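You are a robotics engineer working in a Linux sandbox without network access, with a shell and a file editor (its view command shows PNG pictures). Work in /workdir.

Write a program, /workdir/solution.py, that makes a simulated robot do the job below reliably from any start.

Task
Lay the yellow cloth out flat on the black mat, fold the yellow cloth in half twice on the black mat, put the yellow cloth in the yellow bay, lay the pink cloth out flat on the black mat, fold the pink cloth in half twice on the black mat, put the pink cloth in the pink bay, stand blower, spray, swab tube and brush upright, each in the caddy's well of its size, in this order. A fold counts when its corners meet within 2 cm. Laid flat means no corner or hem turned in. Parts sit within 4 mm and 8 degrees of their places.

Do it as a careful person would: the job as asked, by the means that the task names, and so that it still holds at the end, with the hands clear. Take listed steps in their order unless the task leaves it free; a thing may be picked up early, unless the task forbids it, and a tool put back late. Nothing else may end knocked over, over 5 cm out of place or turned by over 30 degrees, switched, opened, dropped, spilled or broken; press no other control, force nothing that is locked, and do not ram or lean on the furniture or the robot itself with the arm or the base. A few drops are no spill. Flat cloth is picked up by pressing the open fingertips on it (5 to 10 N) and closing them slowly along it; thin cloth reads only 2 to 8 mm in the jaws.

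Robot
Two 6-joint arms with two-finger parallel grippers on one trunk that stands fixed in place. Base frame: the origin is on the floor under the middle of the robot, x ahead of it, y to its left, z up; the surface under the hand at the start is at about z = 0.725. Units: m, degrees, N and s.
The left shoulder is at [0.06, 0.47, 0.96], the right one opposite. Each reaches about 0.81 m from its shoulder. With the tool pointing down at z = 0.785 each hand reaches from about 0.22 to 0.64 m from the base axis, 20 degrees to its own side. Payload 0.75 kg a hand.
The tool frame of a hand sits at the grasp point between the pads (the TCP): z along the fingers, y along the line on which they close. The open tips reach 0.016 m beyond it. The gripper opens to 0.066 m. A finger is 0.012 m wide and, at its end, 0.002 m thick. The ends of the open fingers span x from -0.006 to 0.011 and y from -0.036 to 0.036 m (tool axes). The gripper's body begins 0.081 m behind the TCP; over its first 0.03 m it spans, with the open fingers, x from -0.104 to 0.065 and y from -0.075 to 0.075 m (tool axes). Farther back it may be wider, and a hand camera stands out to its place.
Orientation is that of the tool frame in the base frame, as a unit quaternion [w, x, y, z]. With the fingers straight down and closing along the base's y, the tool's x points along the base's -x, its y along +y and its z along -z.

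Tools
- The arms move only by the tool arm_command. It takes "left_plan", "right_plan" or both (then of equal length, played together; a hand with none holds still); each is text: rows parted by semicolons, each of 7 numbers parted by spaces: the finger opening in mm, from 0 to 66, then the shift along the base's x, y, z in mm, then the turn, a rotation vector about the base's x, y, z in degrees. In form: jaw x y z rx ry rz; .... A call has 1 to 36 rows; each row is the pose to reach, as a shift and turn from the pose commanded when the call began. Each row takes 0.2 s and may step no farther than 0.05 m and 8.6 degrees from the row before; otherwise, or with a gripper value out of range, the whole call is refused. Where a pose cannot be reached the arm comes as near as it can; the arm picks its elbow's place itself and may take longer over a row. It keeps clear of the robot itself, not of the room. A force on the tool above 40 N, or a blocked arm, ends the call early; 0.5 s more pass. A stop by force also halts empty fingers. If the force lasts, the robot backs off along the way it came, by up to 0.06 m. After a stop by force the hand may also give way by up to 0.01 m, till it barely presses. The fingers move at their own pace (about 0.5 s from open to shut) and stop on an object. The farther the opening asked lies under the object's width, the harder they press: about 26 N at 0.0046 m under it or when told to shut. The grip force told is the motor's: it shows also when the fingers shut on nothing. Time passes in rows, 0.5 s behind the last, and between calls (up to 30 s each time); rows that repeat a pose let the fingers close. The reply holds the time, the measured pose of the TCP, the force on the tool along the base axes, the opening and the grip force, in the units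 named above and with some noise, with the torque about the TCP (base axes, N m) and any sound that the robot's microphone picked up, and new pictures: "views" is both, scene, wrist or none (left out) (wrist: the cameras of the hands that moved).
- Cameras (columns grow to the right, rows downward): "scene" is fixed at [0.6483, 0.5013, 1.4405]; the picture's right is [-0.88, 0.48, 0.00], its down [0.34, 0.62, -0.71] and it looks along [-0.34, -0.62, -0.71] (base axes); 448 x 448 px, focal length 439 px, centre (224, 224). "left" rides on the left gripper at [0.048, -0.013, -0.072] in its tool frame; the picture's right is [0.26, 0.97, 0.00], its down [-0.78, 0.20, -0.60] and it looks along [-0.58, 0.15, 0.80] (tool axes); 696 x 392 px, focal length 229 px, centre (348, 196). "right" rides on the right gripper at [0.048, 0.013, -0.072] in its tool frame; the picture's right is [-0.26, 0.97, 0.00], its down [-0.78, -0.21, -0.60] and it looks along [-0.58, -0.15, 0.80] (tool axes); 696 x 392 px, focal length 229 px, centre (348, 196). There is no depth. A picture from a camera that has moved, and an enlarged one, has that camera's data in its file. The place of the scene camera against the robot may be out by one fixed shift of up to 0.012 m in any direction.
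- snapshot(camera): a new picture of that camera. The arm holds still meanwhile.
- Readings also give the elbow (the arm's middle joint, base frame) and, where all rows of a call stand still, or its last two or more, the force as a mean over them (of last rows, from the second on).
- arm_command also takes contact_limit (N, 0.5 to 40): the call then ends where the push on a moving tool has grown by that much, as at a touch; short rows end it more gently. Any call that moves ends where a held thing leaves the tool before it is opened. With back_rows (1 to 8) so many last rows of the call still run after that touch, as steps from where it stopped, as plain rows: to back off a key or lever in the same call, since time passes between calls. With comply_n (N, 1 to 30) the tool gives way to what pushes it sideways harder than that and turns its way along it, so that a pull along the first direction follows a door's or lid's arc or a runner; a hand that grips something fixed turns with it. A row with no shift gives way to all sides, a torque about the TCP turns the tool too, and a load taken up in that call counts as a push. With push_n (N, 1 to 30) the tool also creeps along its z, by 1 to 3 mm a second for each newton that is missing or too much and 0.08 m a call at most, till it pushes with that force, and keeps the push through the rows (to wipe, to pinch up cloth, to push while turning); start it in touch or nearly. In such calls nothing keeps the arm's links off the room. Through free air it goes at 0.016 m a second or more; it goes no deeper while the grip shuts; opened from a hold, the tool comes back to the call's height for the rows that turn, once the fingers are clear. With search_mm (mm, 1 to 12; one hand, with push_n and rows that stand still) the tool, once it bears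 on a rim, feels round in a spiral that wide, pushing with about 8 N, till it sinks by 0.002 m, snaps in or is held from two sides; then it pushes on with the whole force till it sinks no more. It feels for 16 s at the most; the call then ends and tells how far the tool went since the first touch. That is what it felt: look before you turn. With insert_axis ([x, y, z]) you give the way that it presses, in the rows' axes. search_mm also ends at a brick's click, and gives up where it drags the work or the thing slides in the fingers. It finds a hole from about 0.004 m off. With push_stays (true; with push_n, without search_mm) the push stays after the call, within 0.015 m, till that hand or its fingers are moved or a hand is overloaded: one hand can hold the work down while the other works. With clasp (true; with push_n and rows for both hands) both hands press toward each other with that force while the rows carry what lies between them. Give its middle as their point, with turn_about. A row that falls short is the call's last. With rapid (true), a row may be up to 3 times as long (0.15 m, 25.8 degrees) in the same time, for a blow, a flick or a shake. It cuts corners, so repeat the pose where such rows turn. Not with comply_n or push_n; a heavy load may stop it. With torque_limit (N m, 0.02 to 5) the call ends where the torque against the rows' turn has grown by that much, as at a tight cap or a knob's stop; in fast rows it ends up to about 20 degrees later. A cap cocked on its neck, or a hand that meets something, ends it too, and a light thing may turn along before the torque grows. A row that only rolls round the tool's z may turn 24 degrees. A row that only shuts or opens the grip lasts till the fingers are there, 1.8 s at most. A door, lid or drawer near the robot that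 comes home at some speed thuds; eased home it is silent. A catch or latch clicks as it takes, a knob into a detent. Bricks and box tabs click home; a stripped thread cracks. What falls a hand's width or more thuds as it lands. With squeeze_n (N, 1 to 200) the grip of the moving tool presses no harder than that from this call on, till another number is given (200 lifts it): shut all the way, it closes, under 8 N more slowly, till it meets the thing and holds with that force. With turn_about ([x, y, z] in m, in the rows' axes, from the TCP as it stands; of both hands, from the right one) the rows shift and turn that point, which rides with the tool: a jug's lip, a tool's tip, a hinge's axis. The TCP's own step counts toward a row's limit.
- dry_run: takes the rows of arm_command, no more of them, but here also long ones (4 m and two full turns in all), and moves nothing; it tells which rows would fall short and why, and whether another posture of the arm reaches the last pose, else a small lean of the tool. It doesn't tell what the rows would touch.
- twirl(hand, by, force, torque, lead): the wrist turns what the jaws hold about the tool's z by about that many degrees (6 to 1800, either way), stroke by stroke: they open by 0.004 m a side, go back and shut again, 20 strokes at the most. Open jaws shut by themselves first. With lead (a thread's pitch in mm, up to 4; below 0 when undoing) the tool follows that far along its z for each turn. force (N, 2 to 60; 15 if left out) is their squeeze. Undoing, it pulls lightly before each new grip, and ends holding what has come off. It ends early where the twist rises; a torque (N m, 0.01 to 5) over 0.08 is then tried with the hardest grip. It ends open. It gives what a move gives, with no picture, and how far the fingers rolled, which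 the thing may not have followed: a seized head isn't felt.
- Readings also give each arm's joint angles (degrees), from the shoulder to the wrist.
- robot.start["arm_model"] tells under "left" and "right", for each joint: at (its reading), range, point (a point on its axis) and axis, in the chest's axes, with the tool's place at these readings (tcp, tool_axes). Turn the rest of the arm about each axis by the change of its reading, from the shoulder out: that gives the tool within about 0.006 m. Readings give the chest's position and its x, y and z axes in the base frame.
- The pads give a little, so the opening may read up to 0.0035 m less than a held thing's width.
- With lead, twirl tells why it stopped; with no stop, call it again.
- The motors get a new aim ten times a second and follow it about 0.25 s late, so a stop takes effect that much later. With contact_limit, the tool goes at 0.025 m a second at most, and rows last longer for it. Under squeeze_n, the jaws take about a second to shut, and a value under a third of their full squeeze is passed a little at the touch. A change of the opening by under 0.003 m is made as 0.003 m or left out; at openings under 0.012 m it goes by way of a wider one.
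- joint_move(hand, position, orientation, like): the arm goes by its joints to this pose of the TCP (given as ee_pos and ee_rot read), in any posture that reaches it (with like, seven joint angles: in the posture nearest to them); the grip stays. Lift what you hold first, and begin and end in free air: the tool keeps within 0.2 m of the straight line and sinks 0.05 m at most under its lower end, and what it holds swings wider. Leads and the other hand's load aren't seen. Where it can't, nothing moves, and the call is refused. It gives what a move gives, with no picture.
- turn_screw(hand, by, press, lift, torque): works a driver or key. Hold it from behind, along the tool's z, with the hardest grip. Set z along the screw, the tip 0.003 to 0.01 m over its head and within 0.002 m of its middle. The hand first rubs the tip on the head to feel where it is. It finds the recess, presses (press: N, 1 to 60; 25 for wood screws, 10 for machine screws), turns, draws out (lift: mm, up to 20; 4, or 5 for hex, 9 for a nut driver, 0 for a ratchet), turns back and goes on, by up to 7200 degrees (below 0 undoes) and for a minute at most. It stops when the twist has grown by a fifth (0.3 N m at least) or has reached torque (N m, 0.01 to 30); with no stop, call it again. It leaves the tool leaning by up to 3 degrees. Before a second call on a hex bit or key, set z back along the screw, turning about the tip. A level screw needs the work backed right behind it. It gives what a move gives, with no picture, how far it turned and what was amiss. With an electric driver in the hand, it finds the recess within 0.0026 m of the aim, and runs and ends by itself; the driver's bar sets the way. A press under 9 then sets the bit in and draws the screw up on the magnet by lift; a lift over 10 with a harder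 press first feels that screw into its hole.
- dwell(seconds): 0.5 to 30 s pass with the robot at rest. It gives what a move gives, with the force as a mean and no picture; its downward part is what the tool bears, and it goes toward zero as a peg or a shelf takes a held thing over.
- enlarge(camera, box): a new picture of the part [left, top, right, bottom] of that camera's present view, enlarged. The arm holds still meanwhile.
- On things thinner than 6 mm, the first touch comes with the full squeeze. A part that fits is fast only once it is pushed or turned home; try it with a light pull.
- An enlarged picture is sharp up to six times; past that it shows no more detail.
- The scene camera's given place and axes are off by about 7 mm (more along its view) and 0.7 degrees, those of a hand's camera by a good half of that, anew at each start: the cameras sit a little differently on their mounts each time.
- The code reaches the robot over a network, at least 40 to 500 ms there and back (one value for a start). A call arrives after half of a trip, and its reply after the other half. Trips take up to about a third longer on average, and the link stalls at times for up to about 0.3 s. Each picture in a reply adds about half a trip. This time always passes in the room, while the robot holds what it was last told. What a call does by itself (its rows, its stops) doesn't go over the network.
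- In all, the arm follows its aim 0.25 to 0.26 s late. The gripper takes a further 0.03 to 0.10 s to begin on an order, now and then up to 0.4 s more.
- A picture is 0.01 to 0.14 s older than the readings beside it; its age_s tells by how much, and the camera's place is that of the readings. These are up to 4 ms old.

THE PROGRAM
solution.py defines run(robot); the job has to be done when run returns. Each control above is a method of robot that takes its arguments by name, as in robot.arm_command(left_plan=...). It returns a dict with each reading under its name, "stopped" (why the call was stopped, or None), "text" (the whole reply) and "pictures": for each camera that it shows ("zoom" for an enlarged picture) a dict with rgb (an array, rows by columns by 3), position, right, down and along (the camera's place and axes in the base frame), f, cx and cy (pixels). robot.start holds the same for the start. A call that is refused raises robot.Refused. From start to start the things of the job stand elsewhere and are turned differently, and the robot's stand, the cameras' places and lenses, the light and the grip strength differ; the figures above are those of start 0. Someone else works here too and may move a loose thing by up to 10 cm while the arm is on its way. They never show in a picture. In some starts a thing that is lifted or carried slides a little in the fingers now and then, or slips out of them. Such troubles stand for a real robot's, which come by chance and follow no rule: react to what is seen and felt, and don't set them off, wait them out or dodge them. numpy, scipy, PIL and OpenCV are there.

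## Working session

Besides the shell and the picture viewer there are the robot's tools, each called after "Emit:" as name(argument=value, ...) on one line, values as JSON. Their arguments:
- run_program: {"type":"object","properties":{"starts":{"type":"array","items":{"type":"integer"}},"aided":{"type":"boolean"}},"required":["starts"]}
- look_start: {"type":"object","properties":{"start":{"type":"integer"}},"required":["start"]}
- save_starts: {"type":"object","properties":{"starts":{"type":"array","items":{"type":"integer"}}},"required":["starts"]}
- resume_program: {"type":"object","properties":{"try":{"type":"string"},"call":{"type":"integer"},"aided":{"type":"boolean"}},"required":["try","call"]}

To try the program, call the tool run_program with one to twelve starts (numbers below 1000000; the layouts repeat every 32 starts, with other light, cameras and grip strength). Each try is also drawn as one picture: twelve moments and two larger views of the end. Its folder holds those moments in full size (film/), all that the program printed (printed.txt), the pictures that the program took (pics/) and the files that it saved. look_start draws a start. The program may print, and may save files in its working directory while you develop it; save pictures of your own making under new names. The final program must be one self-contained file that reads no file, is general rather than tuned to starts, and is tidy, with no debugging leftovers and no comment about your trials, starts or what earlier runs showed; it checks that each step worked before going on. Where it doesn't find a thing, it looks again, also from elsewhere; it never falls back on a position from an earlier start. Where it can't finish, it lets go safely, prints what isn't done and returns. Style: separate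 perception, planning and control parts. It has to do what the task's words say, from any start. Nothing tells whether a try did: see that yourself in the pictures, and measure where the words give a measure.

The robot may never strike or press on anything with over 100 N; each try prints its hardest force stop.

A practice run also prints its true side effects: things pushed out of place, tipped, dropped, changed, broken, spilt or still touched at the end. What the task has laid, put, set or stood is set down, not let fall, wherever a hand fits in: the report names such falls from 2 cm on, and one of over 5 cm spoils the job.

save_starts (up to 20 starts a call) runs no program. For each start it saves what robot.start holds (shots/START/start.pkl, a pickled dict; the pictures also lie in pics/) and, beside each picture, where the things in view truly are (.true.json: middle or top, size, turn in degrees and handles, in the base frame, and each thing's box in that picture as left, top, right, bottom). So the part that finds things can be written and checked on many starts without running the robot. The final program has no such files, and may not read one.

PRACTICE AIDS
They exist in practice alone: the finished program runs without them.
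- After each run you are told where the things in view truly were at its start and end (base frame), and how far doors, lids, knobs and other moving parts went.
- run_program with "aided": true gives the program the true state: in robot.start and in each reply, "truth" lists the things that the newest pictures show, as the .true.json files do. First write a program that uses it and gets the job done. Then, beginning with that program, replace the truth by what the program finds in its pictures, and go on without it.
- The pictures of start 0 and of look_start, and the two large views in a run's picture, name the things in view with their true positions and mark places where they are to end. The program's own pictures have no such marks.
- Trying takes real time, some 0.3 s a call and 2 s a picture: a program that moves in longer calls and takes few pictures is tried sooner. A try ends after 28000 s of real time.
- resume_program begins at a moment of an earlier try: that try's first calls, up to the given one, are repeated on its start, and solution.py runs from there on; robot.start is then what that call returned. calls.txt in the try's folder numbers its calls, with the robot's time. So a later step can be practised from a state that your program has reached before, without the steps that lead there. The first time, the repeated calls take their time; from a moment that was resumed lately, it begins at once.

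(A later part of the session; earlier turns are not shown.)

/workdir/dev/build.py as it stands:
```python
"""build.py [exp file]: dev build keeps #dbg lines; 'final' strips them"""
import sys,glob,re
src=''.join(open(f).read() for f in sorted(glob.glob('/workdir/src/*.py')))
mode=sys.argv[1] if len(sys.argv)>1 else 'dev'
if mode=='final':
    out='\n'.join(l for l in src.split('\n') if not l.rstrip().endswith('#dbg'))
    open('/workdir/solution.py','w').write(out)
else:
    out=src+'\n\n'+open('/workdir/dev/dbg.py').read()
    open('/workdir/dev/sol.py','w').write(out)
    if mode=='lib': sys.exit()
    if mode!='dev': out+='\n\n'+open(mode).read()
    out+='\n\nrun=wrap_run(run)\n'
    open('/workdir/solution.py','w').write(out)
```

```bash
cd /workdir && cat src/e_job.py src/f_run.py dev/x42.py dev/dbg.py dev/ed.py; grep -n "def mat_lay" -A12 dev/src_080/c_planning2.py; grep -n "def hem_spread" -A18 dev/src_080/c_planning2.py
```

```text
# --------------------------------------------------------------------------------------
# The job: finding one's bearings
# --------------------------------------------------------------------------------------
LEAST_CONTRAST = {"mat": 0.13, "caddy": 0.065}


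def rough_places(views):
    """Places of the mat and the caddy, from as many of the views as it takes, or None."""
    found = {}
    for view in views:
        for thing, least in LEAST_CONTRAST.items():
            contrast, place = search_place(view, thing)
            dbg(thing, contrast, place)  #dbg
            if contrast > found.get(thing, (least,))[0]:
                found[thing] = (contrast, place)
        if len(found) == 2:
            return {thing: place for thing, (_, place) in found.items()}
    return None


def views_of_table(rig):
    """A view of the scene camera, then views of the right hand's from one place after another."""
    yield rig.look("scene")
    for spot in [(0.55, -0.25), (0.42, -0.2), (0.5, -0.05), (0.45, -0.4), (0.3, -0.25)]:
        pose = within_reach(rig.kinematics["right"], Pose(at_height(spot, 1.06), tool_axes(10, 15)))
        rig.follow({"right": pose}, jaws={"right": 0}, pause=1)
        yield rig.look("right")


def tour(rig, hand, target):
    """Views of a place from many poses of a hand."""
    views = []
    for pose in calibration_poses(rig.kinematics[hand], target):
        rig.follow({hand: pose}, jaws={hand: 0}, pause=1)
        views.append(rig.look(hand))
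    rig.follow({hand: REST[hand]})
    return views


def calibrate(rig):
    """Fits both arms' errors and the places of mat and caddy to pictures from many poses."""
    rig.follow(REST, pause=1)
    places = rough_places(views_of_table(rig))
    for attempt in range(3):
        if places is None:
            break
        views = {hand: tour(rig, hand, (1 - share) * places["mat"][:2] + share * places["caddy"][:2])
                 for hand, share in (("right", 0.35), ("left", -0.15))}
        if fit_calibration(rig.calibration, views, places["mat"]):
            rig.aim.update({hand: rig.pose(hand) for hand in HANDS})
            return
        rig.calibration.forget()
        places = rough_places(itertools.islice(views_of_table(rig), 1 + 2 * attempt, None))
    raise Unfinished("the mat and the caddy were not both found")


# --------------------------------------------------------------------------------------
# The job: all of it
# --------------------------------------------------------------------------------------
def clear_hands(rig):
    """Opens the hands and takes them up to their places of rest."""
    rig.grip({hand: FULL_OPEN for hand in HANDS}, rows=3)
    rig.rest(*HANDS)


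def run(robot):
    rig = Rig(robot)
    items = ItemJob(rig)
    steps = [("find the mat and the caddy", lambda: calibrate(rig))]
    steps += [(f"fold and stow the {colour} cloth", lambda colour=colour: ClothJob(rig, colour).do()) for colour in BAY_CENTRES]
    steps += [(f"stand the {item.name} in its well", lambda item=item: items.stand(item)) for item in ITEMS]
    try:
        while steps:
            steps[0][1]()
            steps.pop(0)
    except (Unfinished, robot.Refused) as trouble:
        print(f"Stopped: {trouble}. Not done: " + "; ".join(name for name, _ in steps))
    clear_hands(rig)
def run(robot):
    rig=Rig(robot); calibrate(rig); ClothJob.MOVES=30
    find=ClothJob.find
    def timed(s,*a):
        if _ST['t']>LIMIT: raise Unfinished('time')
        return find(s,*a)
    ClothJob.find=timed
    for colour in ('yellow','pink'):
        try: ClothJob(rig,colour).do()
        except Unfinished as e: dbg('UNFINISHED',e); break
LIMIT=580
import pickle, time, os, traceback
np.set_printoptions(precision=4,suppress=True,linewidth=200)
_ST={'n':0,'log':[],'truth':{},'t':0,'img':0}
def dbg(*a):
    with open('dbg.txt','a') as f: print(f"[{_ST['n']} {_ST['t']:.0f}s]",*a,file=f)
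def dimg(name,im):
    _ST['img']+=1
    os.makedirs('d',exist_ok=True); cv2.imwrite(f"d/{_ST['n']:03d}_{name}.png",im[...,::-1] if im.ndim==3 else im)
def dsave(name,obj):
    os.makedirs('d',exist_ok=True); pickle.dump(obj,open(f"d/{_ST['n']:03d}_{name}.pkl",'wb'))
def _truth(r):
    T=r.get('truth')
    if isinstance(T,dict): T=T.get('things',[])
    for t in T or []: _ST['truth'][t['name']]=t
def truth(n): return _ST['truth'].get(n)
class Tap:
    def __init__(s,robot): s._r=robot; s.start=robot.start; s.Refused=robot.Refused; _truth(robot.start)
    def __getattr__(s,n):
        f=getattr(s._r,n)
        def g(**k):
            t=time.time()
            try: r=f(**k)
            except Exception as e:
                _ST['n']+=1; dbg('REFUSED',n,e); raise
            _ST['n']+=1; _ST['t']=r.get('time',_ST['t']); _truth(r)
            _ST['log'].append((_ST['n'],n,k,{a:b for a,b in r.items() if a!='pictures'},time.time()-t))
            return r
        return g
def checkpoint(obj,name=''):
    """state for resume_program"""
    rig=obj.rig if hasattr(obj,'rig') else obj
    robot=rig.robot; rig.robot=None
    os.makedirs('ck',exist_ok=True); pickle.dump((obj,_ST['n'],_ST['truth']),open(f"ck/{_ST['n']:03d}{name}.pkl",'wb')); rig.robot=robot
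class _U(pickle.Unpickler):
    def find_class(s,m,n):
        if n in globals() and isinstance(globals()[n],type) and not m.startswith(('numpy','scipy','builtins')): return globals()[n]
        return super().find_class(m,n)
def dload(f): return _U(open(f,'rb')).load()
def restore(f,robot):
    obj,_ST['n'],T=dload(f); _ST['truth'].update(T); rig=obj.rig if hasattr(obj,'rig') else obj
    rig.robot=robot
    return obj
def wrap_run(f):
    def run(robot):
        import sys,types
        m=sys.modules.get(Pose.__module__)
        if m is None or getattr(m,'Pose',None) is not Pose:
            m=types.ModuleType(Pose.__module__); m.__dict__.update(globals()); sys.modules[Pose.__module__]=m
        t=time.time()
        try: f(Tap(robot))
        except Exception:
            dbg(traceback.format_exc()); raise
        finally:
            dbg('real time %.0f cpu %.0f'%(time.time()-t,time.process_time())); pickle.dump(_ST['log'],open('log.pkl','wb'))
    return run
def mm(v): return np.round(np.array(v,float)*1000,1).tolist()
def state(rig,hs,name): dbg(name,{h:(np.round(rig.pose(h).tip*1000).astype(int).tolist(),rig.force(h).round(1).tolist(),mm(rig.width(h))) for h in hs})
def true_corners(rig,colour=None):
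    t=truth((colour or _ST.get('cloth','yellow'))+' cloth'); m=truth('black mat')
    if not t or not m: return None
    c=np.array(t['own_corners']); x,y,a=rig.calibration.values['mat','place']
    c[:,:2]=(c[:,:2]-m['top'][:2])@about_z(np.degrees(a))[:2,:2].T+[x,y]; return c
def spread_of(colour):
    t=truth(colour+' cloth')
    if t:
        c=np.array(t['own_corners']); c=c[np.argsort(c[:,2])]; dbg('REL',np.round((c-c[0])[1:]*1000).astype(int).tolist(),'max %.0f'%(1000*max(norm(a-b) for a in c for b in c)),t['centre'],t['top_z'])
def report(job,S):
    t=truth(job.colour+' cloth'); _ST['tc']=true_corners(job.rig,job.colour)
    dbg('see',job.colour,'area %.2f'%(S.area/CLOTH_SIDE**2),*(('open',t['lies_open'],'top',t['top_z']) if t else ()))
    if t and S.area<0.58*CLOTH_SIDE**2:
        c=np.array(t['own_corners']); D=sorted((norm(c[i]-c[j]),i,j) for i in range(4) for j in range(i))
        if D[5][0]<0.06: spread_of(job.colour)
        elif D[1][0]<0.05: dbg('PAIRS',[np.round((c[i]-c[j])*np.sign(c[i][2]-c[j][2])*1000).astype(int).tolist() for _,i,j in D[:2]])
    dsave('see',(S.view,S.grid,dict(_ST['truth'])))
def draw(S,view,name,marks=(),dots=()):
    g=Grid(S.centre-0.2,S.centre+0.2,0.001); im,k=g.sample(view,view.rgb,CLOTH_Z); im[~k]//=3; im=im.copy()
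    P=lambda p: tuple(int(round(v)) for v in g.cells(p)[::-1])
    for c in S.corners:
        cv2.putText(im,f'{c.angle:.0f}/{c.crookedness*1000:.1f}',P(c.point-0.016*c.inward+[0.004,-0.025]),0,0.42,(0,200,255),1)
    if _ST.get('tc') is not None:
        for i,c in enumerate(_ST['tc']): cv2.circle(im,P(c),4,(0,255,0),2)
    for a,b in marks: cv2.line(im,P(a),P(b),(255,0,0),3)
    for p in dots: cv2.circle(im,P(p),3,(255,255,255),-1)
    dimg(name,im)
def show(S,name,grasps,handles=None):
    draw(S,S.view,name,[g.fingertips for g in grasps.values()],[h.point for h in (handles or {}).values()])
    if grasps: dbg(name,{h:'yaw %.0f lean %.0f'%(wrap(g.yaw),np.degrees(np.arccos(-g.pose.R[2,2]))) for h,g in grasps.items()})
def variant():
    m=re.search(r'start(\d+)',os.getcwd()); return int(m.group(1))
def runno(): return int(os.getcwd().split('/')[-1][:3])
ITEM_NAMES={'blower':'air blower','spray':'screen spray','swab tube':'swab tube','brush':'dusting brush'}
def item_truth(item):
    t=truth(ITEM_NAMES[item.name]); c=truth('cleaning caddy')
    if not t or not c: return None
    a=c['yaw']+90; d=about_z(-a)@(np.array(t['centre'])-c['centre'])+[-item.well_x,-0.026-WELL_ROW,0]
    return 'true',mm(d[:2]),'foot',mm(t['foot_top_z'][0]),'tilt',t['tilt']
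def item_error(rig,item,pose,well=None):
    t=truth(ITEM_NAMES[item.name]); c=truth('cleaning caddy')
    if not t or not c: return None
    if well is not None: return item_truth(item)
    C=rig.calibration.place('caddy'); p=C.apply(about_z(-c['yaw']-90)@(np.array(t['centre'])-c['centre'])+[0,-0.026,0])
    return np.round(1000*(pose.p-p)[:2]).astype(int).tolist()
def outlined(view,item,pose,well=None):
    im=np.clip(view.rgb*1.4,0,255).astype(np.uint8).copy()
    if pose is not None:
        for p in view.project(pose.apply(Figure(view,item,pose).edges()[0]))[0]: cv2.circle(im,tuple(int(round(v)) for v in np.clip(p,-1e4,1e4)),1,(255,255,0),-1)
    if well is not None:
        for r in (item.bore,item.bore+WELL_RIM):
            for a in range(0,360,10): cv2.circle(im,tuple(int(round(v)) for v in view.project(at_height(well+r*direction(a),CADDY_TOP))[0]),1,(255,0,255),-1)
    return im
def offsets(job,q,name=''):
    c=true_corners(job.rig,job.colour); out=[]
    if c is None: return
    for i,p in enumerate(c):
        k=int(np.argmin(np.linalg.norm(q.corners-p[:2],axis=1))); sx=[1,-1,-1,1][k]; sy=[1,1,-1,-1][k]
        out.append((k,i,'%s%d(%3d,%3d,%2d)'%(['nr','fr','fl','nl'][k],i,1000*sx*(p[0]-q.corners[k][0]),1000*sy*(p[1]-q.corners[k][1]),1000*(p[2]-.728))))
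    dbg('OFF',name,' '.join(o[2] for o in sorted(out)),np.round(q.lengths*1000).astype(int))
def peek(rig,name,hand='right',at=None):
    v=rig.look_at(hand,(rig.pose(hand).tip if at is None else at)+np.array(list(itertools.product((-.035,.035),(-.04,.04),(0,)))))
    dsave(name,v); dimg(name,cv2.resize(np.clip(v.rgb*1.5,0,255).astype(np.uint8),(400,int(400*v.rgb.shape[0]/v.rgb.shape[1])),interpolation=cv2.INTER_AREA))
P='/workdir/src/c_planning2.py'; C='/workdir/src/d_control.py'; J='/workdir/src/e_job2.py'; B='/workdir/src/b_perception2.py'; A='/workdir/src/a_geometry.py'
def sub(f,a,b,n=1):
    s=open(f).read(); assert s.count(a)>=1,(f,a); open(f,'w').write(s.replace(a,b,n))
def cut(f,a,b,new=''):
    s=open(f).read(); i=s.index(a); j=s.index(b,i); open(f,'w').write(s[:i]+new+s[j:])
276:def mat_lay(table, length):
277-    """Trails a cloth that hangs from one hem out over the mat, square with it. Its lower hem
278-    touches down while the hands already move, so that it stays behind."""
279-    bearing, hanging = heading(table.mat.R[:, 1]), CLOTH_SIDE - 0.026
280-    near = max(-0.022, 0.41 - table.mat.p[0]) - CLOTH_SIDE / 2
281-    ways = [[*table.on_mat(max(near + x, 0.25 - table.mat.p[0]), 0.022), MAT_Z + z, bearing, length, 0.0]
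282-            for x, z in ((-0.05, hanging + 0.07), (-0.038, hanging + 0.034), (0.012, hanging + 0.008), (hanging, 0.016))]
283-    return [np.array(way) for way in ways[:-1]] + between(*ways[-2:], 6)
284-
285-
286-def hem_grasps(table, hand, shape, handle, hem, history):
287-    """Scoops across a hem, as near to its end as it lies straight; after a miss, of the other kind."""
288-    inward = left_of(hem) * np.sign(left_of(hem) @ handle.inward)
300:def hem_spread(table, shape, handles, history):
301-    """A spread by the two ends of one hem, which is to end on the mat, or None."""
302-    hems = {hand: hem_direction(handles[hand], handles[other]) for hand, other in zip(HANDS, HANDS[::-1])}
303-    if history.doubled or any(hem is None for hem in hems.values()):
304-        return None
305-    options = {hand: hem_grasps(table, hand, shape, handles[hand], hem, history) for hand, hem in hems.items()}
306-    for grasps in itertools.islice(grasp_pairs(options), 4):
307-        span = Span(table.arms, {hand: grasps[hand].yaw - heading(-side * hems[hand]) for hand, side in SIDES.items()})
308-        up = rise(table, {hand: grasp.shut for hand, grasp in grasps.items()})
309-        if all(span.can_follow(grasps, up + lay(table, 0.215)) for lay in (outward_lay, mat_lay)):
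310-            apart = norm(handles["left"].point - handles["right"].point)
311-            return Spread(handles, grasps, span, up[-1][4] + CLOTH_SIDE - apart - 0.007)
312-    return None
313-
314-
315-def rough_spread(table, shape, handles, history):
316-    options = {hand: handle_grasps(table, hand, shape, handles[hand], history, handles[other].point)
317-               for hand, other in zip(HANDS, HANDS[::-1])}
318-    for grasps in itertools.islice(grasp_pairs(options), 4):
```

```bash
cd /workdir && cat dev/t49.py; python3 dev/t49.py 2>&1 | tail -70; cat dev/t48.py
```

```text
import sys,glob; sys.path.insert(0,'/workdir/dev')
from sol import *
rows=[]
for d in sorted(glob.glob('/workdir/runs/07[56]*')+glob.glob('/workdir/runs/08[14]*')):
    fs=sorted(glob.glob(d+'/d/*.png')); kinds=[(f.split('/')[-1][:3],f.split('/')[-1][4:-4]) for f in fs if 'hidden' not in f]
    for i,(n,k) in enumerate(kinds):
        if k=='iron' and kinds[i-1][1]!='iron':
            j=i
            while j<len(kinds) and kinds[j][1]=='iron': j+=1
            if j==len(kinds): continue
            seq=[]
            for m,_ in kinds[i:j+1]:
                v,g,T=dload(f'{d}/d/{m}_see.pkl'); c=(g.low+g.high)/2
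                S=min((s for s in (cloth_silhouette(v,k,g) for k in ('yellow','pink')) if s),key=lambda s:norm(s.centre-c)); Q=Quad(S); L=find_lacks(Q)
                w=sorted(L,key=lambda l:-l.depth+0.001*l.rank)[0]
                hid=max([l.depth for l in L if l.rank<2 and S.shadow_near(l.point-0.015*l.outward,0.025)<0.045],default=0)
                seq.append('%2d(r%d s%.2f h%2d)'%(1000*w.depth,w.rank,S.shadow_near(w.point-0.015*w.outward,0.025),1000*hid))
            rows.append((int(seq[0][:2]),d[-13:],n,kinds[j][1],' '.join(seq),int(kinds[j][0])-int(n)))
for r in sorted(rows): print(*r[1:])
/081_start907 134 fold1 11(r0 s0.07 h 8)  7(r0 s0.04 h 7) 9
084_start1100 124 fold1 11(r0 s0.05 h10) 10(r1 s0.04 h10)  9(r0 s0.02 h 9) 24
/075_start721 149 spread 12(r0 s0.03 h12) 10(r0 s0.01 h10) 10(r0 s0.02 h10) 53
/075_start723 119 spread 12(r0 s0.06 h 5)  9(r0 s0.02 h 9)  7(r0 s0.03 h 7) 42
/081_start902 118 spread 12(r0 s0.03 h12) 10(r0 s0.02 h10) 9
084_start1103 276 fold1 12(r2 s0.02 h 9)  7(r0 s0.00 h 7) 11
/075_start714 110 fold1 13(r0 s0.07 h10) 10(r1 s0.04 h10) 14(r2 s0.04 h 8)  8(r0 s0.04 h 8)  8(r1 s0.04 h 8) 61
/081_start901 207 spread 13(r0 s0.03 h13)  8(r0 s0.03 h 8) 23
/081_start907 310 fold1 13(r0 s0.03 h13)  7(r0 s0.02 h 7) 11
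/081_start900 134 spread 14(r0 s0.02 h14) 10(r0 s0.03 h11) 12(r0 s0.03 h12) 35
/081_start910 169 fold1 14(r0 s0.04 h14)  6(r0 s0.02 h 6) 16
/075_start712 149 spread 15(r0 s0.03 h15)  7(r0 s0.02 h 7) 30
/076_start807 237 fold1 15(r0 s0.10 h10) 10(r0 s0.01 h10) 15
/081_start904 115 spread 15(r0 s0.02 h15) 12(r0 s0.02 h12) 28
/081_start904 167 fold1 15(r0 s0.04 h15) 10(r0 s0.01 h10)  9(r0 s0.01 h 9) 26
/075_start720 175 fold1 16(r0 s0.07 h 4)  8(r0 s0.05 h 6)  7(r0 s0.04 h 7) 41
/075_start722 111 spread 16(r0 s0.03 h16) 11(r0 s0.02 h11) 10(r0 s0.02 h10) 11(r0 s0.02 h11) 61
/075_start713 115 spread 17(r0 s0.03 h17) 19(r0 s0.02 h19) 18(r0 s0.02 h18) 18(r0 s0.03 h19) 25(r1 s0.05 h21) 20(r1 s0.05 h16) 19(r1 s0.05 h17) 121
084_start1107 133 fold1 17(r0 s0.08 h 8) 12(r0 s0.06 h 5) 10(r0 s0.06 h 5) 18
/076_start809 272 spread 18(r0 s0.07 h12)  7(r0 s0.02 h 7) 28
084_start1106 222 fold1 18(r0 s0.03 h18) 11(r0 s0.02 h11) 11(r0 s0.07 h10) 32
/075_start720 111 spread 19(r0 s0.15 h15) 15(r0 s0.01 h15) 15(r0 s0.01 h15) 43
/076_start800 117 spread 19(r0 s0.02 h19)  5(r0 s0.02 h 5) 17
/076_start806 116 spread 19(r2 s0.03 h18) 16(r1 s0.05 h 9) 19(r0 s0.05 h14) 43
/081_start910 106 spread 20(r0 s0.03 h20) 15(r0 s0.03 h15) 12(r0 s0.03 h12) 31
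/081_start911 199 spread 20(r0 s0.02 h20) 17(r0 s0.02 h17) 17
/076_start805 250 spread 21(r0 s0.02 h21) 18(r0 s0.02 h18)  9(r1 s0.02 h 9) 29
/075_start719 128 spread 22(r0 s0.07 h12) 25(r0 s0.02 h25) 30(r0 s0.05 h26) 26(r0 s0.02 h26) 32(r0 s0.07 h27) 31(r0 s0.07 h27) 31(r0 s0.06 h26) 134
084_start1108 305 fold1 22(r0 s0.10 h 8)  8(r0 s0.03 h 8) 21
/076_start801 220 fold1 23(r0 s0.03 h23) 19(r0 s0.03 h19) 11(r2 s0.02 h 8) 46
/076_start808 177 spread 23(r1 s0.08 h 6) 23(r1 s0.07 h 6) 22(r1 s0.08 h 6) 43
/081_start902 217 spread 23(r1 s0.16 h 8) 19(r0 s0.02 h19) 23
/081_start903 220 spread 23(r0 s0.02 h23) 18(r0 s0.03 h18) 22(r0 s0.03 h22) 88
084_start1103 224 spread 23(r0 s0.00 h23) 23(r0 s0.08 h22) 20
/076_start801 174 spread 24(r0 s0.23 h 9)  8(r0 s0.01 h 8) 19
/076_start810 249 fold1 24(r0 s0.04 h24)  8(r0 s0.02 h 8) 19
084_start1104 246 spread 24(r0 s0.26 h13) 22(r0 s0.07 h15) 19(r0 s0.12 h16) 63
084_start1103 115 fold1 26(r0 s0.02 h26)  7(r0 s0.00 h 7) 31
084_start1110 190 fold1 26(r0 s0.11 h 5) 12(r0 s0.11 h 5) 12(r0 s0.10 h 4) 20
/075_start716 134 fold1 27(r0 s0.06 h11)  9(r0 s0.01 h 9) 40
/075_start715 173 spread 28(r0 s0.03 h28) 19(r0 s0.02 h19) 18(r0 s0.02 h18) 19(r0 s0.02 h19) 77
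/076_start811 266 spread 28(r1 s0.08 h27) 27(r1 s0.03 h27) 27(r1 s0.03 h27) 50
/076_start804 114 fold1 29(r2 s0.02 h21) 19(r0 s0.07 h14)  9(r1 s0.05 h 8) 62
084_start1106 122 spread 29(r2 s0.03 h27) 19(r0 s0.04 h19) 19(r0 s0.03 h19) 72
/075_start721 223 spread 30(r0 s0.09 h13) 20(r0 s0.03 h20) 19(r0 s0.03 h19) 59
/081_start901 122 spread 30(r1 s0.04 h30) 23(r1 s0.04 h23) 16(r1 s0.04 h16) 53
/081_start906 119 spread 30(r2 s0.03 h24) 21(r2 s0.03 h13) 11(r2 s0.02 h 8) 81
084_start1101 155 spread 31(r0 s0.05 h22) 19(r0 s0.04 h19) 18(r0 s0.03 h18) 69
084_start1107 315 fold1 31(r1 s0.03 h31)  7(r0 s0.02 h 7) 28
/076_start809 116 fold1 32(r2 s0.03 h 7)  9(r0 s0.03 h 9)  7(r0 s0.05 h 7) 33
/081_start901 255 spread 32(r2 s0.02 h30) 14(r2 s0.02 h13) 11(r0 s0.03 h11) 44
/081_start908 131 spread 33(r0 s0.03 h33) 21(r2 s0.01 h17) 22(r2 s0.02 h18) 45
084_start1102 235 spread 33(r0 s0.12 h 6) 21(r0 s0.07 h 3) 15(r0 s0.04 h15) 32
/075_start718 107 spread 34(r2 s0.02 h31) 34(r2 s0.02 h31) 33(r2 s0.01 h32) 36(r0 s0.04 h36) 32(r0 s0.04 h32) 30(r0 s0.04 h30) 33(r0 s0.04 h33) 150
084_start1110 116 spread 34(r1 s0.05 h33) 29(r1 s0.02 h29) 26(r1 s0.02 h26) 47
/076_start811 177 spread 36(r0 s0.03 h36) 34(r2 s0.02 h31) 30(r1 s0.03 h30) 63
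084_start1102 290 spread 36(r0 s0.03 h36) 23(r0 s0.03 h23) 29(r0 s0.03 h29) 18
084_start1108 214 spread 36(r1 s0.10 h33) 22(r2 s0.02 h20) 19(r0 s0.06 h17) 60
/076_start803 274 spread 37(r0 s0.12 h15)  8(r0 s0.02 h 8) 25
/076_start808 249 spread 38(r2 s0.05 h22) 31(r1 s0.06 h 6) 29(r1 s0.05 h 1) 56
/081_start908 258 spread 39(r2 s0.02 h28) 32(r0 s0.02 h32) 33(r0 s0.02 h33) 50
084_start1111 115 spread 41(r0 s0.08 h29) 34(r0 s0.08 h27) 28(r0 s0.05 h25) 69
/076_start810 127 spread 42(r1 s0.07 h40) 47(r1 s0.02 h47) 48(r1 s0.01 h48) 27
084_start1105 116 spread 42(r0 s0.11 h27) 29(r2 s0.02 h11) 24(r2 s0.02 h 9) 82
084_start1109 122 spread 46(r2 s0.03 h43) 45(r2 s0.03 h42) 44(r1 s0.05 h38) 52
084_start1109 203 spread 46(r0 s0.14 h43) 53(r0 s0.08 h16) 50
084_start1108 113 spread 51(r0 s0.06 h39) 43(r0 s0.11 h35) 39(r2 s0.02 h23) 42
/076_start801 117 spread 55(r0 s0.25 h16) 45(r0 s0.24 h 7) 16
/076_start807 111 spread 64(r0 s0.19 h19) 43(r0 s0.05 h 7) 47(r1 s0.04 h47) 49
/081_start909 134 spread 65(r0 s0.03 h65) 62(r0 s0.05 h36) 60
"""top face by seams"""
import sys,glob; sys.path.insert(0,'/workdir/dev')
from sol import *
ims=[]; cols=int(sys.argv[1])
for a in sys.argv[2:]:
  for f in sorted(glob.glob('/workdir/runs/'+a)):
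    bay=f.endswith('bay.pkl'); strip='_strip' in f
    if not bay: f=f.replace('_packet.png','_see.pkl').replace('_strip.png','_see.pkl')
    v,g,T=dload(f); C=v.calibration.place('caddy'); c=(g.low+g.high)/2; axes=C.R[:2,:2].T; size=(0.13,0.256 if strip else 0.13)
    if bay: col='yellow' if (C.inverse().apply(at_height(c,0)))[0]<0 else 'pink'
    else:
        S=min((s for s in ((cloth_silhouette(v,k,g),k) for k in ('yellow','pink')) if s[0]),key=lambda s:norm(s[0].centre-c)); col=S[1]; Q=Quad(S[0]); c=Q.centre; axes=[Q.inward(3),Q.inward(0)]
    h=np.array([0.09,0.15 if strip else 0.09]); G=Grid(c-h,c+h,0.0008); im,k=G.sample(v,v.rgb,0.735); im=np.clip(im*(200/np.percentile(im.max(2),80)),0,255).astype(np.uint8)
    t=T[col+' cloth']; p=np.array(t['own_corners']); m=max(norm(a-b) for a in p for b in p); m2=max(norm((a-b)[:2]) for a in p for b in p)
    if strip:
        D=sorted((norm(p[i]-p[j]),norm((p[i]-p[j])[:2])) for i in range(4) for j in range(i)); m=D[1][0]; m2=max(D[0][1],D[1][1])
    F=top_face(v,c,axes,size,0.736 if bay else 0.732); txt=''
    if F is not None:
        cv2.polylines(im,[G.cells(F)[:,::-1].round().astype(np.int32)],True,(255,0,0),1); L=np.linalg.norm(np.roll(F,-1,0)-F,axis=1); txt=' '.join('%d'%(1000*l) for l in L)
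    name=f.split('/')[3][:3]+' '+f.split('_start')[1].replace('/d/',' ')[:-8]
    p=p[np.argsort(-p[:,2])]
    if os.environ.get('P'): print(name,'%d/%d'%(1000*m2,1000*m),txt,'' if bay or F is None else ('out',np.round(1000*Q.lengths).astype(int),'off',np.round(1000*np.linalg.norm(Q.corners-F,axis=1)).astype(int)),np.round(1000*(p[:3]-p[3])).astype(int).tolist() if not strip else '')
    cv2.putText(im,name+' %d/%d'%(1000*m2,1000*m),(2,12),0,0.45,(0,255,255),1); cv2.putText(im,txt,(40,110),0,0.45,(0,0,255),1); ims.append(im[:224,:374 if strip else 224])
while len(ims)%cols: ims.append(ims[0]*0)
cv2.imwrite('/workdir/view/a.png',np.vstack([np.hstack(ims[i:i+cols]) for i in range(0,len(ims),cols)])[...,::-1])
```

```bash
cd /workdir && cat src/b_perception.py | sed -n 1,284p; grep -n "CADDY\|BAY\|MAT_\|CLOTH" src/a_geometry.py
```

```text
# --------------------------------------------------------------------------------------
# Perception: cameras and calibration
# --------------------------------------------------------------------------------------
class Calibration:
    """What is amiss in the readings: for each arm its joints' zeros, its stand and its
    camera's mount; for the scene camera its mount; and the places of mat and caddy."""

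    SPREAD = {"joints": np.radians([1.5, 1, 1, 3, 2, 2]), "stand": [0.002] * 3,
              "mount": [0.005] * 3 + [0.007] * 3, "scene": [0.012] * 3 + [0.015] * 3, "place": [0.2, 0.2, 0.5]}

    def __init__(self, kinematics, start):
        self.kinematics = kinematics
        self.in_tool = {hand: read_pose(start, hand).inverse() @ camera_pose(start["pictures"][hand]) for hand in HANDS}
        self.forget()

    def forget(self):
        self.values = {(hand, part): np.zeros(len(self.SPREAD[part]))
                       for hand in HANDS for part in ("joints", "stand", "mount")}
        self.values["scene", "scene"] = np.zeros(6)

    def correction(self, hand, q):
        """The motion that takes a pose as read at these joint angles to the true one."""
        arm = self.kinematics[hand]
        true = arm.forward(q + self.values[hand, "joints"]).shifted(self.values[hand, "stand"])
        return true @ arm.forward(q).inverse()

    def as_read(self, hand, pose):
        """The pose that the arm reads when its tool is truly at `pose`."""
        q, _ = self.kinematics[hand].inverse(pose.shifted(-self.values[hand, "stand"]))
        return self.correction(hand, q - self.values[hand, "joints"]).inverse() @ pose

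    def mount(self, camera):
        error = self.values[camera, "scene" if camera == "scene" else "mount"]
        return Pose(error[:3], turn(error[3:]))

    def camera_in_tool(self, hand):
        return self.in_tool[hand] @ self.mount(hand)

    def place(self, thing):
        return flat_pose(*self.values[thing, "place"])


class View:
    """A picture with its camera's calibrated pose (x right, y down, z along the view)."""

    def __init__(self, picture, camera, calibration, reading):
        self.rgb, self.camera, self.calibration = picture["rgb"], camera, calibration
        self.f, self.centre = picture["f"], np.array([picture["cx"], picture["cy"]]) - 0.5
        self.as_read = camera_pose(picture)
        if camera != "scene":
            self.joints, self.opening = joint_angles(reading, camera), reading[camera + "_width"]
        self.update()

    def update(self):
        self.pose = self.as_read @ self.calibration.mount(self.camera)
        if self.camera != "scene":
            self.pose = self.calibration.correction(self.camera, self.joints) @ self.pose

    def project(self, points, pose=None):
        """Pixels and depths of points."""
        pose = pose or self.pose
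        local = (np.asarray(points) - pose.p) @ pose.R
        return self.centre + self.f * local[..., :2] / np.maximum(local[..., 2:], 1e-3), local[..., 2]

    def rays(self, pixels):
        flat = (np.asarray(pixels, float) - self.centre) / self.f
        return np.concatenate([flat, np.ones_like(flat[..., :1])], axis=-1) @ self.pose.R.T

    def on_level(self, pixels, z):
        rays = self.rays(pixels)
        return self.pose.p + rays * (z - self.pose.p[2]) / np.minimum(rays[..., 2:], -1e-3)

    def free(self, margin=4):
        """Mask of the pixels that the hand's own fingers do not cover."""
        covered = np.zeros(self.rgb.shape[:2], np.uint8)
        if self.camera != "scene":
            camera = self.calibration.camera_in_tool(self.camera)
            for side in (-1, 1):
                for section in zip(FINGER_SECTIONS, FINGER_SECTIONS[1:]):
                    corners = np.array([(x, side * (self.opening / 2 + y), z) for z, xs, ys in section
                                        for x in xs for y in ys])
                    shares = np.linspace(0, 1, 9)[:, None, None, None]
                    pixels, depth = self.project((corners[:, None] * shares + corners * (1 - shares)).reshape(-1, 3), camera)
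                    if (depth > 0.004).any():
                        cv2.fillConvexPoly(covered, cv2.convexHull(pixels[depth > 0.004].astype(np.int32)), 1)
            covered = cv2.dilate(covered, cv2.getStructuringElement(cv2.MORPH_ELLIPSE, (2 * margin + 1,) * 2))
        return covered == 0


# Cross-sections of a finger: z, the span in x and the span outward from its pad (tool axes).
FINGER_SECTIONS = [(0.0165, (-0.0065, 0.0065), (0.0, 0.003)), (-0.042, (-0.020, 0.019), (0.0, 0.022)),
                   (-0.048, (-0.03, 0.026), (0.0, 0.024)), (-0.060, (-0.04, 0.033), (0.0, 0.024)),
                   (-0.081, (-0.06, 0.033), (0.0, 0.024))]


def joint_angles(reading, hand):
    return np.radians(reading[hand + "_joint angles"])[Kinematics.MOVING]


def camera_pose(picture):
    axes = np.stack([picture["right"], picture["down"], picture["along"]], axis=1)
    return Pose(np.array(picture["position"], float), Rotation.from_matrix(axes).as_matrix())


def read_pose(reading, hand):
    w, x, y, z = reading[hand + "_ee_rot"]
    return Pose(np.array(reading[hand + "_ee_pos"], float), Rotation.from_quat([x, y, z, w]).as_matrix())


@dataclass
class Grid:
    """A plan of part of the table: rows run along the base's x, columns along its y."""

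    low: np.ndarray
    high: np.ndarray
    step: float

    @property
    def shape(self):
        return tuple(np.ceil((np.asarray(self.high) - self.low) / self.step).astype(int))

    def places(self, cells):
        return self.low + np.asarray(cells, float) * self.step

    def cells(self, places):
        return (np.asarray(places)[..., :2] - self.low) / self.step

    def points(self, z):
        flat = self.places(np.moveaxis(np.indices(self.shape), 0, -1))
        return np.concatenate([flat, np.broadcast_to(z, self.shape)[..., None]], axis=-1)

    def sample(self, view, image, z, usable=None):
        """An image of the view as it would look from above, and where it is known."""
        pixels, depth = view.project(self.points(z))
        pixels = pixels.astype(np.float32)
        usable = view.free() if usable is None else usable
        known = cv2.remap(usable.astype(np.uint8), pixels, None, cv2.INTER_NEAREST) > 0
        return cv2.remap(image, pixels, None, cv2.INTER_LINEAR, borderMode=cv2.BORDER_REPLICATE), known & (depth > 0.02)


def colour_strength(rgb, colour):
    """How strongly each pixel shows a colour: about 0 on grey, 0.3 and more on the colour."""
    r, g, b = np.moveaxis(cv2.GaussianBlur(rgb.astype(np.float32), (0, 0), 0.7), -1, 0)
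    excess = {"yellow": np.minimum(g - b - 0.25 * r, 3 * (g - 0.55 * r)) * 0.7,
              "pink": np.minimum(r - g - 0.08 * r, 4 * (b - g) + 0.35 * r),
              "green": np.minimum(g - r, 2 * (g - b)) - 0.1 * g,
              "blue": np.minimum(b - r - 0.15 * b, 3 * (b - g) + 0.1 * b),
              "orange": np.minimum(np.minimum(r - b - 0.4 * r, 3 * (0.68 * r - g)), 3 * (g - b) - 0.2 * r),
              "red": np.minimum(1.5 * (0.64 * r - np.maximum(g, b)), 3 * (b - g) + 0.6 * r)}[colour]
    return excess / (np.maximum(np.maximum(r, g), b) + 15)


def brightness(rgb):
    return np.log(cv2.GaussianBlur(rgb.astype(np.float32).mean(axis=2), (0, 0), 0.7) + 10)


@dataclass
class Outline:
    """Points along straight edges of a thing, in its own frame, with the direction in
    which the named channel of the picture rises across them."""

    thing: str
    channel: str
    points: np.ndarray
    outward: np.ndarray


def square_outline(thing, channel, centre, size, z, count):
    points, outward = [], []
    for axis, side in itertools.product((0, 1), (-1, 1)):
        normal, along = np.eye(3)[axis] * side, np.eye(3)[1 - axis]
        steps = np.linspace(-1, 1, count)[:, None] * (size[1 - axis] / 2 - 0.014)
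        points.append(at_height(centre, z) + normal * size[axis] / 2 + steps * along)
        outward.append(np.tile(normal, (count, 1)))
    return Outline(thing, channel, np.concatenate(points), np.concatenate(outward))


BAY_CENTRES = {"yellow": np.array([-BAY_PITCH / 2, 0.0]), "pink": np.array([BAY_PITCH / 2, 0.0])}
OUTLINES = [square_outline("mat", "bright", (0, 0), MAT_SIZE, MAT_Z, 30)] + [
    square_outline("caddy", colour, centre, [BAY_FRAME_INSIDE] * 2, BAY_Z, 10) for colour, centre in BAY_CENTRES.items()]


def channel_of(rgb, name):
    return brightness(rgb) * 0.5 if name == "bright" else colour_strength(rgb, name)


def search_place(view, thing):
    """Rough place (x, y, yaw) of the mat or the caddy in one view, and the contrast of
    its outline there, by trying all places and turns."""
    grid = Grid(np.array([0.05, -0.9]), np.array([0.95, 0.5]), 0.005)
    outlines = [outline for outline in OUTLINES if outline.thing == thing]
    plans = []
    for outline in outlines:
        plan, known = grid.sample(view, channel_of(view.rgb, outline.channel), outline.points[0, 2], view.free(20))
        plans.append(np.where(known, cv2.GaussianBlur(plan, (0, 0), 0.8), np.nan))
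    best, pad = (0.0, None), 60
    plans = [np.pad(plan, pad, constant_values=np.nan) for plan in plans]
    rows, columns = grid.shape
    for yaw in np.radians(np.arange(-45, 45, 5) if thing == "mat" else np.arange(-180, 180, 5)):
        frame, total, count = flat_pose(0, 0, yaw), np.zeros(grid.shape, np.float32), 0
        for outline, plan in zip(outlines, plans):
            for point, outward in zip(outline.points[1::3], outline.outward[1::3]):
                cells = (pad + np.round(frame.apply(point + outward * gap)[:2] / grid.step).astype(int) for gap in (-0.016, 0.006, 0.035))
                inner, outer, beyond = (plan[row:row + rows, column:column + columns] for row, column in cells)
                rise = outer - (inner if thing == "mat" else np.fmax(np.fmax(inner, beyond), 0.0))
                total += np.clip(np.nan_to_num(rise), -0.3, 0.3)
                count += 1
        cell = np.unravel_index(total.argmax(), total.shape)
        if total[cell] / count > best[0]:
            best = (float(total[cell] / count), np.array([*grid.places(cell), yaw]))
    return best


def match_edges(view, outline, reach):
    """Seeks each point's edge within `reach` pixels. Gives points, pixels and normals."""
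    frame = view.calibration.place(outline.thing)
    pixels, depth = view.project(frame.apply(outline.points))
    along = view.project(frame.apply(outline.points + 1e-3 * np.cross(UP, outline.outward)))[0] - pixels
    across = view.project(frame.apply(outline.points + 1e-3 * outline.outward))[0] - pixels
    normals = along[:, ::-1] * [1, -1] / (np.linalg.norm(along, axis=1, keepdims=True) + 1e-9)
    normals *= np.sign((normals * across).sum(axis=1, keepdims=True))
    steps = np.arange(-reach - 2, reach + 2.01, 0.5)
    lines = np.moveaxis((pixels[:, None] + normals[:, None] * steps[:, None])[..., ::-1], -1, 0)
    usable = ndimage.map_coordinates(view.free(max(4, int(reach))).astype(np.uint8), lines, order=0) > 0
    values = ndimage.map_coordinates(channel_of(view.rgb, outline.channel), lines, order=1, mode="nearest")
    linear = np.exp(2 * values) if outline.channel == "bright" else values
    clear = usable[:, 4:] & usable[:, :-4]
    rise, strength = (np.where(clear, v[:, 4:] - v[:, :-4], 0.0) for v in (linear, values))
    peak, row = np.clip(rise.argmax(axis=1), 1, rise.shape[1] - 2), np.arange(len(rise))
    before, top, after = (rise[row, peak + k] for k in (-1, 0, 1))
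    good = (depth > 0.03) & (strength[row, peak] > 0.1) & (before > 0) & (after > 0) & (top >= np.maximum(before, after))
    offset = steps[2:-2][peak] + 0.25 * (before - after) / np.minimum(before - 2 * top + after, -1e-9)
    return outline.points[good], (pixels + normals * offset[:, None])[good], normals[good]


def fit_outlines(calibration, views, unknowns, reaches, outlines=OUTLINES):
    """Adjusts the named values so that the outlines fall on their edges in the views.
    Gives the number of edge points that then fit within a pixel."""
    spread = np.concatenate([calibration.SPREAD[part] for _, part in unknowns])
    expected = np.concatenate([calibration.values[key] * (key[1] == "place") for key in unknowns])
    ends = np.cumsum([len(calibration.values[key]) for key in unknowns])[:-1]

    def misses(scaled, matches):
        calibration.values.update(zip(unknowns, np.split(expected + scaled * spread, ends)))
        for view in views:
            view.update()
        frames = {outline.thing: calibration.place(outline.thing) for outline in outlines}
        return np.concatenate([((view.project(frames[thing].apply(points))[0] - pixels) * normals).sum(axis=1)
                               for view, thing, points, pixels, normals in matches])

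    scaled = (np.concatenate([calibration.values[key] for key in unknowns]) - expected) / spread
    for reach in reaches:
        for view in views:
            view.update()
        matches = [(view, outline.thing, *match_edges(view, outline, reach)) for view in views for outline in outlines]
        scale = max(reach / 5, 0.4)
        for _ in range(3):
            miss = misses(scaled, matches)
            weight = 1 / np.sqrt(1 + (miss / scale) ** 2) / max(scale, 1.0)
            slope = np.stack([(misses(scaled + 1e-4 * step, matches) - miss) / 1e-4 for step in np.eye(len(scaled))], axis=1)
            slope *= weight[:, None]
            scaled = scaled - np.linalg.solve(slope.T @ slope + np.eye(len(scaled)), slope.T @ (miss * weight) + scaled)
        miss = misses(scaled, matches)
    return int((np.abs(miss) < 1.0).sum())


def fit_calibration(calibration, views, rough_mat):
    """Fits all to each hand's views, beginning with a rough place of the mat. Gives whether it fits well."""
    mat, caddy = ("mat", "place"), ("caddy", "place")
    errors = {hand: [(hand, part) for part in ("joints", "mount", "stand")] for hand in HANDS}
    calibration.values[mat] = rough_mat
    fit_outlines(calibration, views["right"], [mat], (32, 24, 16), OUTLINES[:1])
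    for hand in ("right", "left"):
        for count, reaches in ((3, (24, 14, 8)), (6, (14, 5)), (len(views[hand]), (10, 4))):
            fit_outlines(calibration, views[hand][:count], errors[hand] + [mat] * (hand == "right"), reaches, OUTLINES[:1])
    calibration.values[caddy] = max((search_place(view, "caddy") for view in views["right"]), key=lambda found: found[0])[1]
    fit_outlines(calibration, views["right"], [caddy], (8, 4), OUTLINES[1:])
    fit_outlines(calibration, views["left"] + views["right"], errors["left"] + errors["right"] + [mat, caddy], (6, 4, 2))
    fitting = [fit_outlines(calibration, views[hand], errors[hand], (2,)) for hand in HANDS]
    on_caddy = sum(len(match_edges(view, outline, 1.5)[0]) for view in views["right"] for outline in OUTLINES[1:])
    dbg("calibrated", fitting, on_caddy, [np.round(v * (57.3 if k[1] == "joints" else 1000), 1).tolist() for k, v in calibration.values.items() if k[1] in ("joints", "place")])  #dbg
    return min(fitting) > 300 and on_caddy > 150
21:MAT_Z = 0.727
22:MAT_SIZE = np.array([0.3085, 0.3285])
23:CLOTH_Z = 0.729
24:BAY_Z = 0.7295
25:BAY_PITCH = 0.168
26:BAY_FRAME_INSIDE = 0.135
27:CADDY_BOX = np.array([[-0.17, -0.138], [0.17, 0.086]])
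28:CADDY_TOP = 0.753
29:CLOTH_SIDE = 0.254
```

```bash
cd /workdir && python3 dev/build.py lib && P=1 python3 dev/t48.py 8 '07[6-9]*/d/*_packet.png' '08*/d/*_packet.png' ; echo; P=1 python3 dev/t48.py 8 '08*/d/*_bay.pkl'
```

```text
076 800 198 41/44 125 133 95 131 ('out', array([133, 136, 129, 126]), 'off', array([ 1,  8,  3, 34])) [[-19, -25, 32], [-9, -38, 18], [0, 3, 10]]
076 801 305 36/41 129 133 111 132 ('out', array([130, 134, 129, 132]), 'off', array([ 2,  2,  2, 17])) [[-10, -35, 20], [-1, -5, 14], [3, -3, 0]]
076 803 162 23/31 124 106 123 115 ('out', array([129, 130, 133, 132]), 'off', array([ 0,  5, 26, 16])) [[-12, -19, 22], [-7, -5, 3], [1, 1, 2]]
076 804 213 26/27 127 120 121 114 ('out', array([129, 140, 136, 122]), 'off', array([ 1,  1, 21, 14])) [[0, 12, 3], [5, 11, 3], [-18, 20, 3]]
076 805 165 25/31 133 129 127 99 ('out', array([135, 141, 131, 122]), 'off', array([ 2,  3, 14, 22])) [[-6, -24, 19], [5, -1, 6], [-2, -14, 4]]
076 806 221 31/39 133 104 127 120 ('out', array([137, 132, 134, 129]), 'off', array([ 1,  2, 27, 11])) [[1, -31, 25], [1, -5, 9], [-7, -6, 7]]
076 807 297 30/37 126 118 120 113 ('out', array([130, 131, 131, 130]), 'off', array([ 1,  3, 15, 16])) [[-9, -13, 31], [-10, -22, 9], [5, 4, 1]]
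076 809 186 21/24 123 114 111 109 ('out', array([131, 134, 130, 126]), 'off', array([ 2,  6, 20, 22])) [[-4, -7, 14], [-7, -20, 13], [-3, -11, 11]]
076 810 301 19/19 125 124 127 111 ('out', array([136, 132, 127, 131]), 'off', array([ 0, 10,  8, 19])) [[-13, -8, 2], [1, -1, 2], [-18, -4, 0]]
081 900 313 8/20 121 119 128 123 ('out', array([135, 134, 132, 128]), 'off', array([ 1, 12, 14,  5])) [[-4, -6, 19], [-1, 0, 9], [1, 1, 8]]
081 904 238 22/23 115 115 133 121 ('out', array([135, 136, 145, 128]), 'off', array([18,  2, 21, 10])) [[0, -6, 13], [-11, 14, 7], [-9, 11, 4]]
081 907 192 18/19 128 127 122 126 ('out', array([132, 129, 135, 129]), 'off', array([ 1,  3, 12,  1])) [[-4, 2, 9], [-16, 4, 9], [2, 0, 3]]
081 910 230 29/32 120 129 89 114 ('out', array([133, 134, 131, 128]), 'off', array([ 2, 11, 36, 16])) [[-26, 2, 14], [3, 6, 1], [0, 12, 1]]
082 805 177 6/8 123 130 129 130 ('out', array([133, 133, 135, 133]), 'off', array([9, 2, 3, 3])) [[4, 1, 7], [5, 4, 2], [4, -1, 1]]
083 805 169 8/9 131 129 131 129 ('out', array([133, 132, 134, 132]), 'off', array([1, 2, 3, 2])) [[3, 5, 8], [5, 7, 2], [4, 0, 1]]
084 1100 190 29/30 123 119 124 120 ('out', array([136, 141, 130, 128]), 'off', array([ 7,  5, 22, 12])) [[-2, -13, 18], [-3, 16, 10], [3, -3, 2]]
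084 1107 199 38/38 125 127 122 134 ('out', array([131, 142, 125, 137]), 'off', array([ 1,  6, 16,  3])) [[4, 16, 7], [-2, 29, 6], [9, -8, 1]]
084 1110 257 9/13 128 121 129 130 ('out', array([133, 132, 130, 128]), 'off', array([ 1,  5, 11,  2])) [[-8, 5, 9], [-2, 5, 2], [0, 4, 1]]
084 1111 269 13/13 130 122 125 130 ('out', array([134, 139, 135, 130]), 'off', array([ 1,  2, 16,  8])) [[-1, 5, 5], [0, 3, 2], [0, 14, 0]]

081 900 328 24/27 133 112 117 103  [[-5, -23, 14], [0, 1, 10], [-12, -9, 6]]
081 904 255 29/29 129 92 127 121  [[2, -8, 9], [-9, 19, 7], [-6, 18, 2]]
081 907 209 12/15 125 118 125 120  [[-10, -3, 11], [-5, -4, 10], [2, 1, 2]]
081 910 244 24/29 112 111 114 125  [[-11, -13, 17], [0, 5, 3], [0, 9, 1]]
082 805 190 14/16 127 114 118 128  [[8, -12, 8], [5, 1, 3], [2, 1, 1]]
083 805 182 12/15 125 117 125 125  [[8, -10, 8], [4, 2, 3], [2, 0, 2]]
083 805 191 6/9 124 130 123 129  [[4, 3, 8], [4, 5, 3], [2, 1, 2]]
084 1100 206 26/27 124 110 127 108  [[-8, -15, 17], [-15, 11, 12], [2, -3, 2]]
084 1100 215 27/28 129 118 120 123  [[-9, 1, 16], [-15, 20, 8], [2, -2, 2]]
084 1107 214 28/30 131 127 115 130  [[-9, 27, 11], [-2, 14, 11], [-12, 11, 2]]
084 1107 226 37/38 127 128 124 137  [[-4, 23, 9], [-12, 36, 2], [-10, 9, 1]]
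084 1110 270 19/20 125 114 127 113  [[5, -15, 7], [-5, 2, 3], [0, 2, 2]]
084 1110 283 15/16 122 123 126 117  [[-2, -4, 8], [-10, 9, 2], [-5, 8, 1]]
084 1111 283 12/13 124 121 126 121  [[2, -7, 7], [-2, 5, 4], [1, 3, 4]]
084 1111 296 6/7 124 132 123 126  [[-1, 2, 5], [-2, 6, 3], [0, 4, 2]]
```

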